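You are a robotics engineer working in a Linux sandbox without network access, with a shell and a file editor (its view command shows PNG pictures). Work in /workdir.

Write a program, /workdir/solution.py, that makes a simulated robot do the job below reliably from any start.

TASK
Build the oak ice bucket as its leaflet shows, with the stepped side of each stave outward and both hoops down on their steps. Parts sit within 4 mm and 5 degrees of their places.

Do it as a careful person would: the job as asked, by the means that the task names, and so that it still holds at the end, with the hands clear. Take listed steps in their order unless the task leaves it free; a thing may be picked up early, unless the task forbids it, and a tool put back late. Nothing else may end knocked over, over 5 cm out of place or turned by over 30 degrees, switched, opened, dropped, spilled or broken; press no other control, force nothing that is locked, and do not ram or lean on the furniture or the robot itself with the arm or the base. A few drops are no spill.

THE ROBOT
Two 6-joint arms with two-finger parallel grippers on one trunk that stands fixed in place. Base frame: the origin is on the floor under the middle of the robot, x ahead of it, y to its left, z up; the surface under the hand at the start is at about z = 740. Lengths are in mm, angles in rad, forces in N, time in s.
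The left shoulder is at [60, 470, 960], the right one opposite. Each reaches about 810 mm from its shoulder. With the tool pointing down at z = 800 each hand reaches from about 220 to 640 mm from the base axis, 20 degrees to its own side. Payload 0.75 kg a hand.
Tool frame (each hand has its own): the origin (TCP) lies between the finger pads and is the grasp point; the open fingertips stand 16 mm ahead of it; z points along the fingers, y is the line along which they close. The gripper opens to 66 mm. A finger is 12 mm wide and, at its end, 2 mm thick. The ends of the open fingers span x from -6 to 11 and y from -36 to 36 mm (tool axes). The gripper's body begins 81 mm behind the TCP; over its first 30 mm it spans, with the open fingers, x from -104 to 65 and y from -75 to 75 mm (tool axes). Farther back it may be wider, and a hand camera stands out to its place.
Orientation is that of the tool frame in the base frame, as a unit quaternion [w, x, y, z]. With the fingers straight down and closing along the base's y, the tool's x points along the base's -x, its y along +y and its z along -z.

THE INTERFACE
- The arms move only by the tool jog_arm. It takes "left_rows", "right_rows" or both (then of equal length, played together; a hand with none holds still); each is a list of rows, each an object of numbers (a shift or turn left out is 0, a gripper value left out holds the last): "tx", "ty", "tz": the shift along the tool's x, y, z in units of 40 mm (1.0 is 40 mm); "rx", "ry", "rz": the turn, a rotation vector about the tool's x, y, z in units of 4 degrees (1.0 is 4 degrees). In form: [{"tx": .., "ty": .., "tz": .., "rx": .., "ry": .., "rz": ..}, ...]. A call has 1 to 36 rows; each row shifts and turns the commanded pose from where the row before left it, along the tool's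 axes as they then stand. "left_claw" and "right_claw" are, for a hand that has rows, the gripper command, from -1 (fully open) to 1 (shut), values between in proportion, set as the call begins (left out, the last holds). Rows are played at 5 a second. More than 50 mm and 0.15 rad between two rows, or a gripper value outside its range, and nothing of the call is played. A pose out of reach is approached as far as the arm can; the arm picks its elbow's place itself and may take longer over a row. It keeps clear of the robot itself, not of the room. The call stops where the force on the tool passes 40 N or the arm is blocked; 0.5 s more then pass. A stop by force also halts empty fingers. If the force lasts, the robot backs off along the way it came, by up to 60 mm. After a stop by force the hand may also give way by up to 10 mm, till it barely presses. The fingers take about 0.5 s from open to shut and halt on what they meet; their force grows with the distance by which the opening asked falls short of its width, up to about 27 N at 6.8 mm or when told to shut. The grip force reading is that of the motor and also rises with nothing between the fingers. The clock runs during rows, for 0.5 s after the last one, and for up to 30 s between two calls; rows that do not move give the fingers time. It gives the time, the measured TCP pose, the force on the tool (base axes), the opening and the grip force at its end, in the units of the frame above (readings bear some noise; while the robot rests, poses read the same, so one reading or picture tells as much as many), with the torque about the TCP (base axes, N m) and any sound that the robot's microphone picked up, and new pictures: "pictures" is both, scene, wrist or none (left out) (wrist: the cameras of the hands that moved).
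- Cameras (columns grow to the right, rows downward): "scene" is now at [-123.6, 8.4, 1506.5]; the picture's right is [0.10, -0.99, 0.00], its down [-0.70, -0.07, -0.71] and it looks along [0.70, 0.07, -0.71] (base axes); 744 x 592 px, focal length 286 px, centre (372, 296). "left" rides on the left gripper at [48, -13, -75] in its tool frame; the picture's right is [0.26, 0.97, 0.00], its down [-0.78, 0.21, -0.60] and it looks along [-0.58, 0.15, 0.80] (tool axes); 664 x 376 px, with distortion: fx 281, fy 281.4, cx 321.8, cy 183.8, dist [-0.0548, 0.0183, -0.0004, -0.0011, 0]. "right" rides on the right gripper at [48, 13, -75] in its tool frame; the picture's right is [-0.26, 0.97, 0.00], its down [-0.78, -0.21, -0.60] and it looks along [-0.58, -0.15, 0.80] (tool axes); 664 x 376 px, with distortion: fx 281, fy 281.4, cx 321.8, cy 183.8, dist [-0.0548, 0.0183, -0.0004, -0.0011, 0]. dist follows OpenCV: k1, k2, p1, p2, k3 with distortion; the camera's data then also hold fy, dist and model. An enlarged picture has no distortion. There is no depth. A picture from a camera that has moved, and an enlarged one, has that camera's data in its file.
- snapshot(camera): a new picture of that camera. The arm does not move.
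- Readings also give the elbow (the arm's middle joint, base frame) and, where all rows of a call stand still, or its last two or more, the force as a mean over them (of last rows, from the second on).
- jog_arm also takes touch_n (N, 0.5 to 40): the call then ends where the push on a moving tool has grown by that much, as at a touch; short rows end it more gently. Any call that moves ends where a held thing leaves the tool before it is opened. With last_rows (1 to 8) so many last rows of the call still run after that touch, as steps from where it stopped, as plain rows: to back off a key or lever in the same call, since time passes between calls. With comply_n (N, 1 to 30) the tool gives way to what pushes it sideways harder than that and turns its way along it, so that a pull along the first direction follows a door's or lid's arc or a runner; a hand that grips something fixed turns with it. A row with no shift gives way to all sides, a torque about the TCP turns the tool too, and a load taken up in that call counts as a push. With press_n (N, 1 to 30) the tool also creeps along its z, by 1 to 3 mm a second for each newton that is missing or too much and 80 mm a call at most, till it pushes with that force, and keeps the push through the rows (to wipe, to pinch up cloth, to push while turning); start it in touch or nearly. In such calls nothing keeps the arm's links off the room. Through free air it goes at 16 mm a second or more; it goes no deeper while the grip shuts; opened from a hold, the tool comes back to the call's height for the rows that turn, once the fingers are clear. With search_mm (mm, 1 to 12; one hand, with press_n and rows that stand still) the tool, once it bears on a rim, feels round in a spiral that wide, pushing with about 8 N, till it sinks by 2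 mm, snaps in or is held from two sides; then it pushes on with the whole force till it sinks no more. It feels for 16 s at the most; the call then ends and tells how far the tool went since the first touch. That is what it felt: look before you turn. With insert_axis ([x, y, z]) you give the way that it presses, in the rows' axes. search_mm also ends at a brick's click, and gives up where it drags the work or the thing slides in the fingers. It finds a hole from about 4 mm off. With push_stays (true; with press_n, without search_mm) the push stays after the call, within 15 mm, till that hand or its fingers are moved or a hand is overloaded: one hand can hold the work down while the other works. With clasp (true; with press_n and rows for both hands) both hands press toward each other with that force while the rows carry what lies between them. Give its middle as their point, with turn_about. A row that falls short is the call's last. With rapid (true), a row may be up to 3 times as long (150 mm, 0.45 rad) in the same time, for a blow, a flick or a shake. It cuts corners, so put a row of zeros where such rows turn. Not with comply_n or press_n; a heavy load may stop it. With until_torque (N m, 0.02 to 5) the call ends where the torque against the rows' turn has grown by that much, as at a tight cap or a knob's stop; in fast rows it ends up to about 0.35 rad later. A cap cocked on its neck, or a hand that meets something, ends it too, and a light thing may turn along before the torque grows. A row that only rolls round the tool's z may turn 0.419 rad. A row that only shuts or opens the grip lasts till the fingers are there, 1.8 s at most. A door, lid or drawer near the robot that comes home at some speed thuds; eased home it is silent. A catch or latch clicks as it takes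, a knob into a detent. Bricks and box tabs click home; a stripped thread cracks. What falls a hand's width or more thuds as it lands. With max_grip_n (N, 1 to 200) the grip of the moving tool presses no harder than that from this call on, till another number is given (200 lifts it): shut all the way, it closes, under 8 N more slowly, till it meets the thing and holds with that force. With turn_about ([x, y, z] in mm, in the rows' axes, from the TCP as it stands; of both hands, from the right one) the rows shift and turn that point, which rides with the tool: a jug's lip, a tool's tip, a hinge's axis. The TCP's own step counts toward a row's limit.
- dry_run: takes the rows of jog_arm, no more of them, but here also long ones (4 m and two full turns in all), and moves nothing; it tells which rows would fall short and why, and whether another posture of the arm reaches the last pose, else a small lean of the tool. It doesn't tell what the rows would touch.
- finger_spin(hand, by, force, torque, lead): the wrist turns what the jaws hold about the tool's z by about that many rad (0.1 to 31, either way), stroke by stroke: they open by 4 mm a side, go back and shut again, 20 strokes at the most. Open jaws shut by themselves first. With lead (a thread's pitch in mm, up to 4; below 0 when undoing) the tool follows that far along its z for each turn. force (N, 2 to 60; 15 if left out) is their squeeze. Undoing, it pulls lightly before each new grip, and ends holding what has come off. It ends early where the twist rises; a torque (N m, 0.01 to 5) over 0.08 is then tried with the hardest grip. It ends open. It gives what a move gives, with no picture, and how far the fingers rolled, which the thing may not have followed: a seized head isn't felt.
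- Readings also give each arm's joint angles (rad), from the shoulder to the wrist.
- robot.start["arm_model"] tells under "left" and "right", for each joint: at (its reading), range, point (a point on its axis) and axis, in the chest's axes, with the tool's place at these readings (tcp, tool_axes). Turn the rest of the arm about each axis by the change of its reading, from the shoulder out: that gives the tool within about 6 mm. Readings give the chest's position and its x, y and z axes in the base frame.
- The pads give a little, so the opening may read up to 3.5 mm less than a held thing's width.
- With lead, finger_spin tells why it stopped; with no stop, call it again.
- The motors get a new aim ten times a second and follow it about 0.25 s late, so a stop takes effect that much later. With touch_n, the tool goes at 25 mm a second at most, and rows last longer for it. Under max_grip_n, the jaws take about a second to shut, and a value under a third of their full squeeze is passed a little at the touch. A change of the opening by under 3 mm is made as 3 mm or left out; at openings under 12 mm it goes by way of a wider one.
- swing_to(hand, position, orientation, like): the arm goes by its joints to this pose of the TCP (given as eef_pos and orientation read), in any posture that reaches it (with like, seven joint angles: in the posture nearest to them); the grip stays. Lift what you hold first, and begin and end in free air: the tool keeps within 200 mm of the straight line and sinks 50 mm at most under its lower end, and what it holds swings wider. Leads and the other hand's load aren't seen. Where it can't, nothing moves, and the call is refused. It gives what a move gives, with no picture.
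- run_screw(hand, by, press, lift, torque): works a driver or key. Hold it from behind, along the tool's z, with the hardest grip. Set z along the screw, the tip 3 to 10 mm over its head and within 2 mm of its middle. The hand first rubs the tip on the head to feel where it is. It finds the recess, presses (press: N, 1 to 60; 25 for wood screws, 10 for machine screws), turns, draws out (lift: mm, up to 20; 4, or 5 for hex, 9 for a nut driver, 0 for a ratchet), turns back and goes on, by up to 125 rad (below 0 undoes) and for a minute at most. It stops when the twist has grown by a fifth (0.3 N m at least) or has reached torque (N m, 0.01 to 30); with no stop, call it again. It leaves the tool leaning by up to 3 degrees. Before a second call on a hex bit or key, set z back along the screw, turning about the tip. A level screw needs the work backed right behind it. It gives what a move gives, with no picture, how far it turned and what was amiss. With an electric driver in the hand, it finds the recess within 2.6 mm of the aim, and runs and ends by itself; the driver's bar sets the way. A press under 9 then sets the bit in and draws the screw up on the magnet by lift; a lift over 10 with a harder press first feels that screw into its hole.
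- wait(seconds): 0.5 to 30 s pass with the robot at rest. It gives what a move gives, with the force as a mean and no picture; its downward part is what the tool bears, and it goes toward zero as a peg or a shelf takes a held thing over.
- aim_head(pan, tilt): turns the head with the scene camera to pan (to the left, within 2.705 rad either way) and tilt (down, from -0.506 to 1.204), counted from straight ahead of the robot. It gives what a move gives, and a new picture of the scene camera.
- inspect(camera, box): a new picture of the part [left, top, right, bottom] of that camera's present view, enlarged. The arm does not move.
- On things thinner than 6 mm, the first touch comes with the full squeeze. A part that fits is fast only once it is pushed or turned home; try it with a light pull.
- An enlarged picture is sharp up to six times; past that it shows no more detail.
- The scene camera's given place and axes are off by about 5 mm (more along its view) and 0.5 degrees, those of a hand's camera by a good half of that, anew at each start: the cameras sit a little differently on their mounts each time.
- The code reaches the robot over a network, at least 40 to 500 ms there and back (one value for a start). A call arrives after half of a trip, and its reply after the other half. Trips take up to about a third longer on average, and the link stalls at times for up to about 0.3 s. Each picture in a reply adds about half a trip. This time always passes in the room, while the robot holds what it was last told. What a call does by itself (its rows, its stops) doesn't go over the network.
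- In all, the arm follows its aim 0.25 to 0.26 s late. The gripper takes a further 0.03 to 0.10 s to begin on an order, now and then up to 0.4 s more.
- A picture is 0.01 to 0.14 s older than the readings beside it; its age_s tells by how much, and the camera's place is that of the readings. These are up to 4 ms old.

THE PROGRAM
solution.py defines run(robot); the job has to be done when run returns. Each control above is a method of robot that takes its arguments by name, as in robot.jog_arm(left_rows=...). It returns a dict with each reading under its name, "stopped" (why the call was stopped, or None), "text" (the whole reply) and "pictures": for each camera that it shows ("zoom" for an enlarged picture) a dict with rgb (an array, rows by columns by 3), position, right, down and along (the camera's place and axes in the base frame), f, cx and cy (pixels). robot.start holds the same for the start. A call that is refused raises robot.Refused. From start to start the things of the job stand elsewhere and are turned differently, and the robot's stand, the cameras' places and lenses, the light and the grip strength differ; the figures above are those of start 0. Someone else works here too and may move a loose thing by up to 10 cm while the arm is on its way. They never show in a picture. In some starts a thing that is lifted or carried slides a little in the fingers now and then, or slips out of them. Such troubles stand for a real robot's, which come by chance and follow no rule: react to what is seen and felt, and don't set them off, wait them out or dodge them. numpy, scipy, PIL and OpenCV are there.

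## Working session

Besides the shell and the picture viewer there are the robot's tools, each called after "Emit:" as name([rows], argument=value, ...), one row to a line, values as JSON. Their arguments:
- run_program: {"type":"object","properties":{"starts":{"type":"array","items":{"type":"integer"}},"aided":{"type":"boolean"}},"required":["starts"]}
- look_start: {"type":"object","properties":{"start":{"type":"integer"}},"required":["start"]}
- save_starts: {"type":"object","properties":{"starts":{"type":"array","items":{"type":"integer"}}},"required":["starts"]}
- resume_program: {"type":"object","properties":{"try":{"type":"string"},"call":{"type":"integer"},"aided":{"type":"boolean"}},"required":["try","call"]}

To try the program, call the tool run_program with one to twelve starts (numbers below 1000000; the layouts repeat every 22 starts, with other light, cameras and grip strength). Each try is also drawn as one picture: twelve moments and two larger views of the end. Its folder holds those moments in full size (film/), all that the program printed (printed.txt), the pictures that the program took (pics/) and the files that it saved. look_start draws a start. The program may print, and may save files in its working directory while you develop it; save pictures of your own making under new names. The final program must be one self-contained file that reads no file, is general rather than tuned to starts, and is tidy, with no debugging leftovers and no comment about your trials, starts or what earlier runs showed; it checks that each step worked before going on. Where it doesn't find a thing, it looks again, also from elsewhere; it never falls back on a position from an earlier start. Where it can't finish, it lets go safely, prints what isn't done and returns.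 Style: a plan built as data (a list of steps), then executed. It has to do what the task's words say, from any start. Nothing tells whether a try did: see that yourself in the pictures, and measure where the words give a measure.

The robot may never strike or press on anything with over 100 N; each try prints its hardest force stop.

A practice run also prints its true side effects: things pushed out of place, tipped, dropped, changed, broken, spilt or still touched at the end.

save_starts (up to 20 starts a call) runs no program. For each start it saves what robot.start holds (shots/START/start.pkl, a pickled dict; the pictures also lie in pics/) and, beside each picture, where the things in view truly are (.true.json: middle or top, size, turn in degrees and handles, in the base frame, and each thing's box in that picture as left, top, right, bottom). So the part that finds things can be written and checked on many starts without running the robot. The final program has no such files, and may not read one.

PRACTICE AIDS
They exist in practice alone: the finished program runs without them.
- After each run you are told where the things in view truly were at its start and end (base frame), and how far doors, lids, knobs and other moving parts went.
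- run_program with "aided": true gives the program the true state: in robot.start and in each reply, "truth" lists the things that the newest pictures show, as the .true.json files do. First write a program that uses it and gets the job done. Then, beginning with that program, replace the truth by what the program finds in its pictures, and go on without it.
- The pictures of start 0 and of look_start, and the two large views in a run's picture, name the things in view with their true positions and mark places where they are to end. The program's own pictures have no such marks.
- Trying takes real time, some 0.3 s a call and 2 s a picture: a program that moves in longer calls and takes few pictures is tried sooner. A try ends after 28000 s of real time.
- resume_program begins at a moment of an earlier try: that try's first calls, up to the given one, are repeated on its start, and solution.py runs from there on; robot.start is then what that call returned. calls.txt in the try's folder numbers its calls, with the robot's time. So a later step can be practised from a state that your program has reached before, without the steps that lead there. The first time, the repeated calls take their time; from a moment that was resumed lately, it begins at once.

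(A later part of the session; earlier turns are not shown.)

View /workdir/pics/ends039.png

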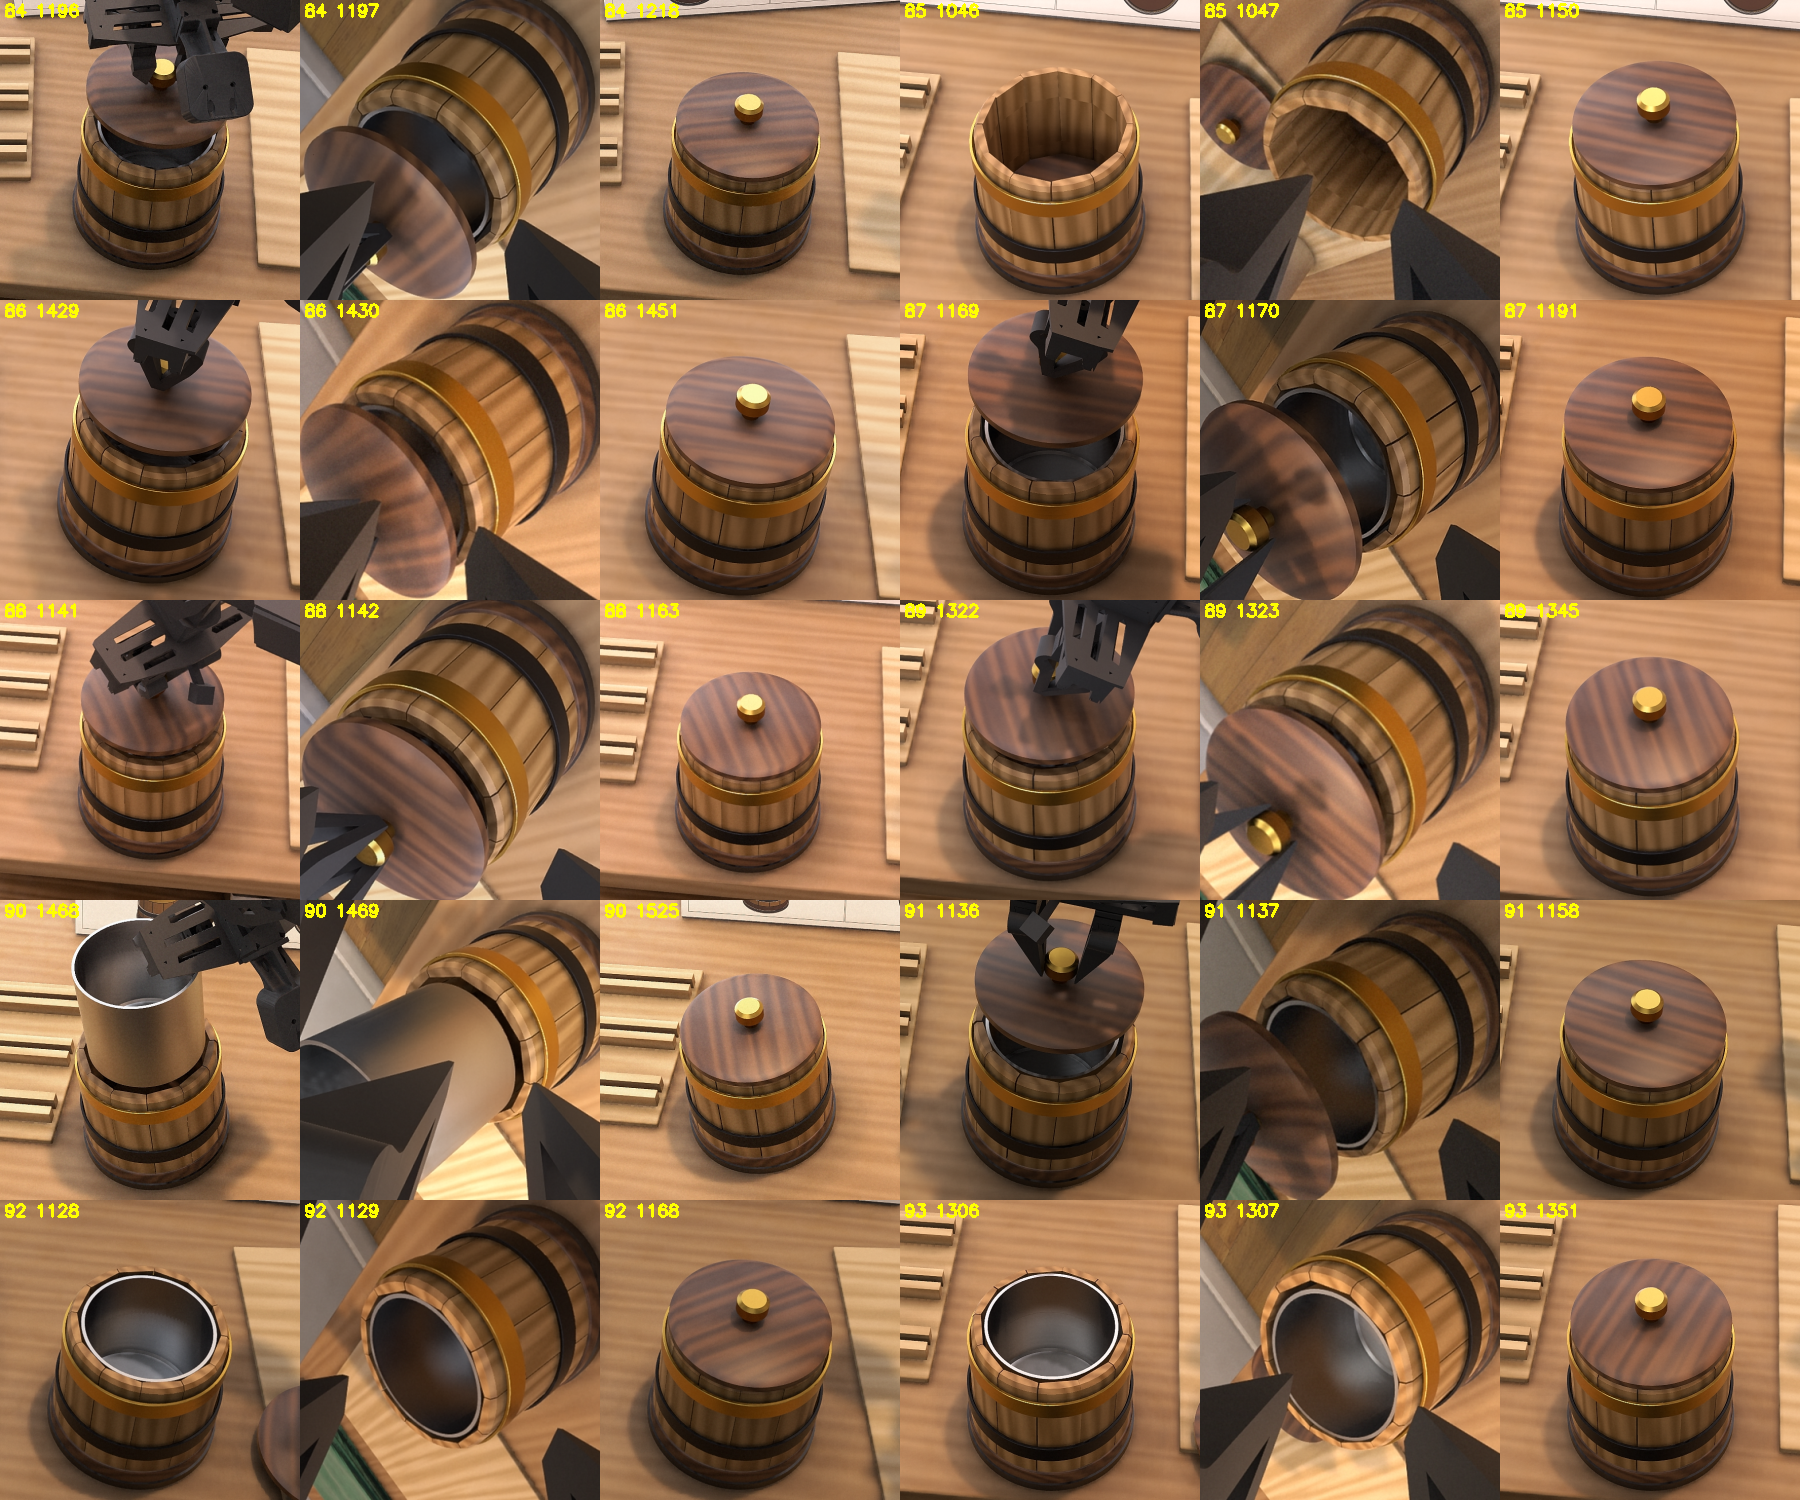

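View /workdir/pics/b.png

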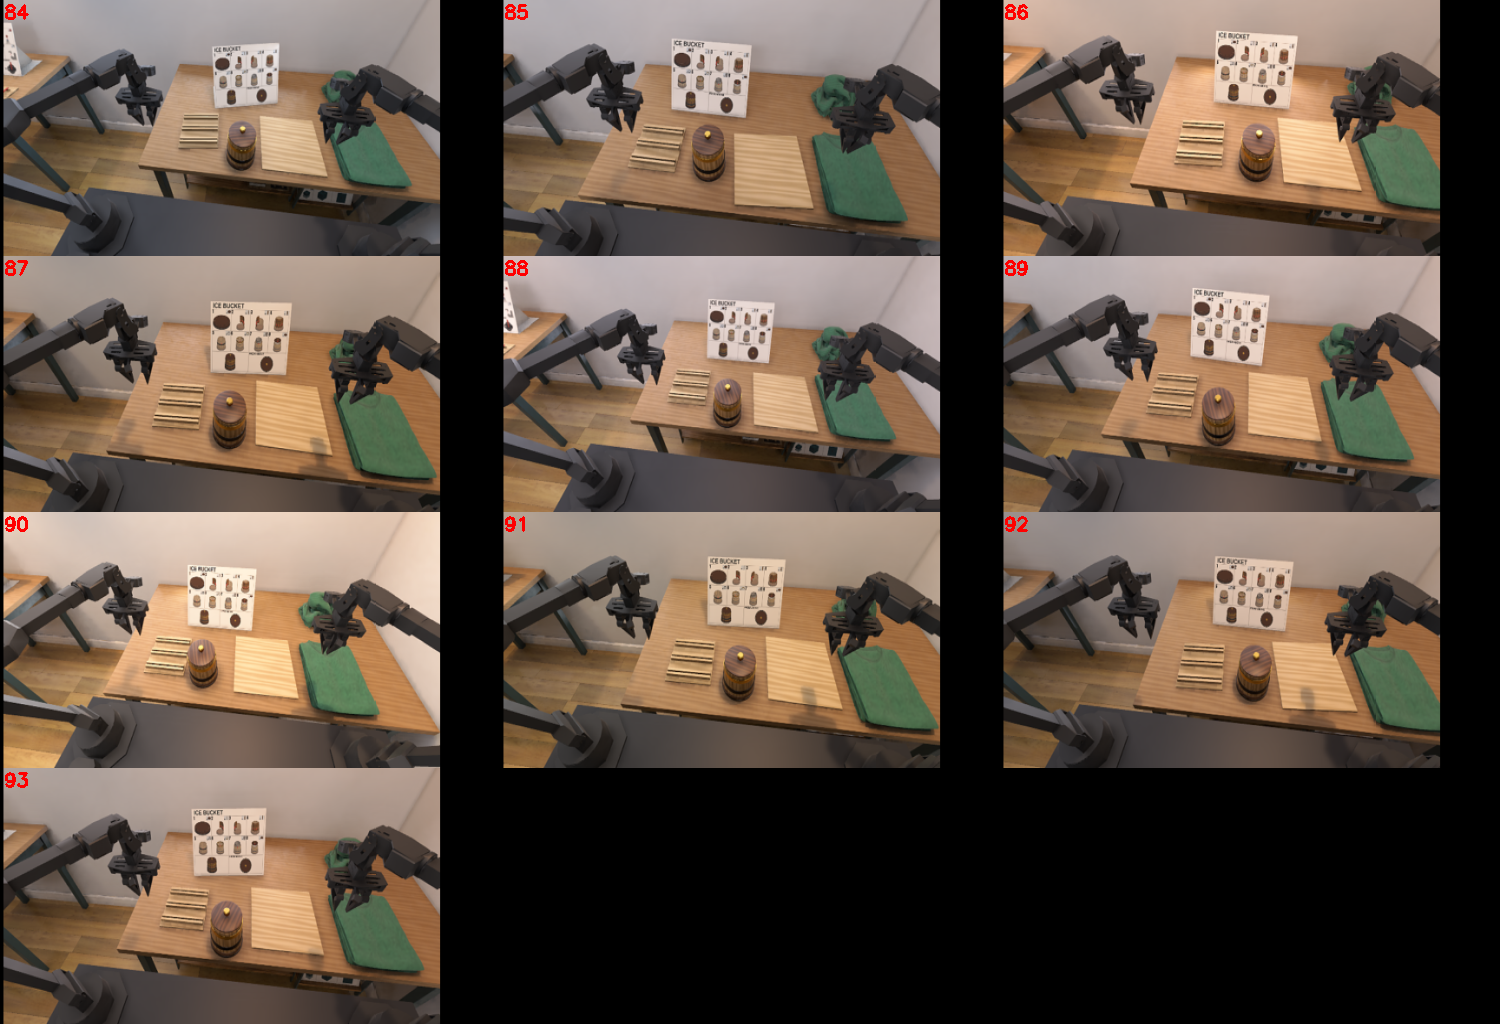

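```bash
cd /workdir; cmp solution.py runs/039_start93/solution.py && cmp solution.py runs/038_start72/solution.py && echo "same as tried"; grep -nE "^(import|from) " solution.py; echo ---; grep -niE "truth|\bopen\(|pickle|imwrite|imread|np\.(load|save)|/workdir|debug|todo|trial|start [0-9]|earlier run|sleep" solution.py; echo ---; grep -n "print(" solution.py; awk 'length>120' solution.py | wc -l; sed -n 1,22p solution.py; tail -n 75 solution.py
```

```text
same as tried
5:import collections
6:import contextlib
7:import copy
8:import functools
9:import itertools
10:from dataclasses import dataclass, replace
12:import cv2
13:import numpy as np
14:from scipy.spatial import ConvexHull, cKDTree
15:from scipy.spatial.transform import Rotation
---
---
2837:            print(f"{step.name}: {trouble}")
2855:            print("Not done:", ", ".join(step.name for step in steps[number:]))
2857:    print("The ice bucket is built.")
0
"""Builds the oak ice bucket: twelve staves, two hoops, the liner and the lid.

Lengths are in mm, angles in rad, poses are 4 x 4 matrices in the base frame.
"""
import collections
import contextlib
import copy
import functools
import itertools
from dataclasses import dataclass, replace

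import cv2
import numpy as np
from scipy.spatial import ConvexHull, cKDTree
from scipy.spatial.transform import Rotation

# ---------------------------------------------------------------- geometry

UP = np.array([0.0, 0.0, 1.0])
SHUFFLER = np.random.default_rng(0)



def plan():
    return [Step("learning where the hands are", learn_arms, tries=3),
            Step("finding the parts", find_parts, tries=3),
            Step("bringing the bottom within reach", draw_bottom),
            *(Step(f"stave {number}", add_stave, (number,), tries=20) for number in range(1, SLOTS + 1)),
            Step("counting the staves", count_staves, tries=20),
            Step("black hoop", mount, (BLACK_HOOP,), tries=10),
            Step("brass hoop", mount, (BRASS_HOOP,), tries=10),
            Step("counting the staves under the hoops", count_staves, tries=3),
            Step("steel liner", mount, (LINER,), tries=10),
            Step("lid", mount, (LID,), tries=10),
            Step("taking the hands clear", clear_hands)]


def back_out(rig, bench):
    """Takes both hands out into free air with what they hold."""
    for arm in rig.arms.values():
        rig.resync(arm)
    if bench.rack is None:
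        return
    for arm in sorted(rig.arms.values(), key=lambda arm: arm.load is not None):
        body = Body(arm.hulls())
        if body.gap(arm.pose, np.r_[bench.cloud(), rig.other(arm).points()]) < 15 or arm.pose[2, 3] < TABLE_Z + 50:
            rise = np.clip(CLEAR_Z + 10 - body.height(arm.pose), 50, 130)
            rig.back_off(arm, rise * UP if arm.load else -50 * arm.pose[:3, 2])
    clear_hands(rig, bench)


def recover(rig, bench, setbacks):
    """Gets ready for another try; what has been held through several setbacks is put down, to be taken anew."""
    back_out(rig, bench)
    if bench.rack is not None:
        find_bucket(rig, bench)
    arm = carrier(rig)
    if arm and setbacks % 3 == 0:
        put_down(rig, bench, arm)
    elif arm:
        if arm.load is STAVE:
            show_stave(rig, bench, arm)
        measure_load(rig, arm)


def perform(rig, bench, step):
    """Tries a step till it has worked; tells whether it did."""
    setbacks = 0
    for attempt in range(step.tries):
        try:
            if attempt:
                setbacks = setbacks + 1 if carrier(rig) else 0
                recover(rig, bench, setbacks)
            step.action(rig, bench, *step.arguments)
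            return True
        except (Trouble, rig.robot.Refused) as trouble:
            print(f"{step.name}: {trouble}")
    return False


def give_up(rig, bench):
    """Puts down what is held and takes the hands clear."""
    for action in (lambda: back_out(rig, bench),
                   lambda: carrier(rig) and put_down(rig, bench, carrier(rig)),
                   lambda: back_out(rig, bench)):
        with contextlib.suppress(Trouble, rig.robot.Refused):
            action()


def run(robot):
    rig, bench, steps = Rig(robot), Bench(), plan()
    for number, step in enumerate(steps):
        if not perform(rig, bench, step):
            give_up(rig, bench)
            print("Not done:", ", ".join(step.name for step in steps[number:]))
            return
    print("The ice bucket is built.")
```

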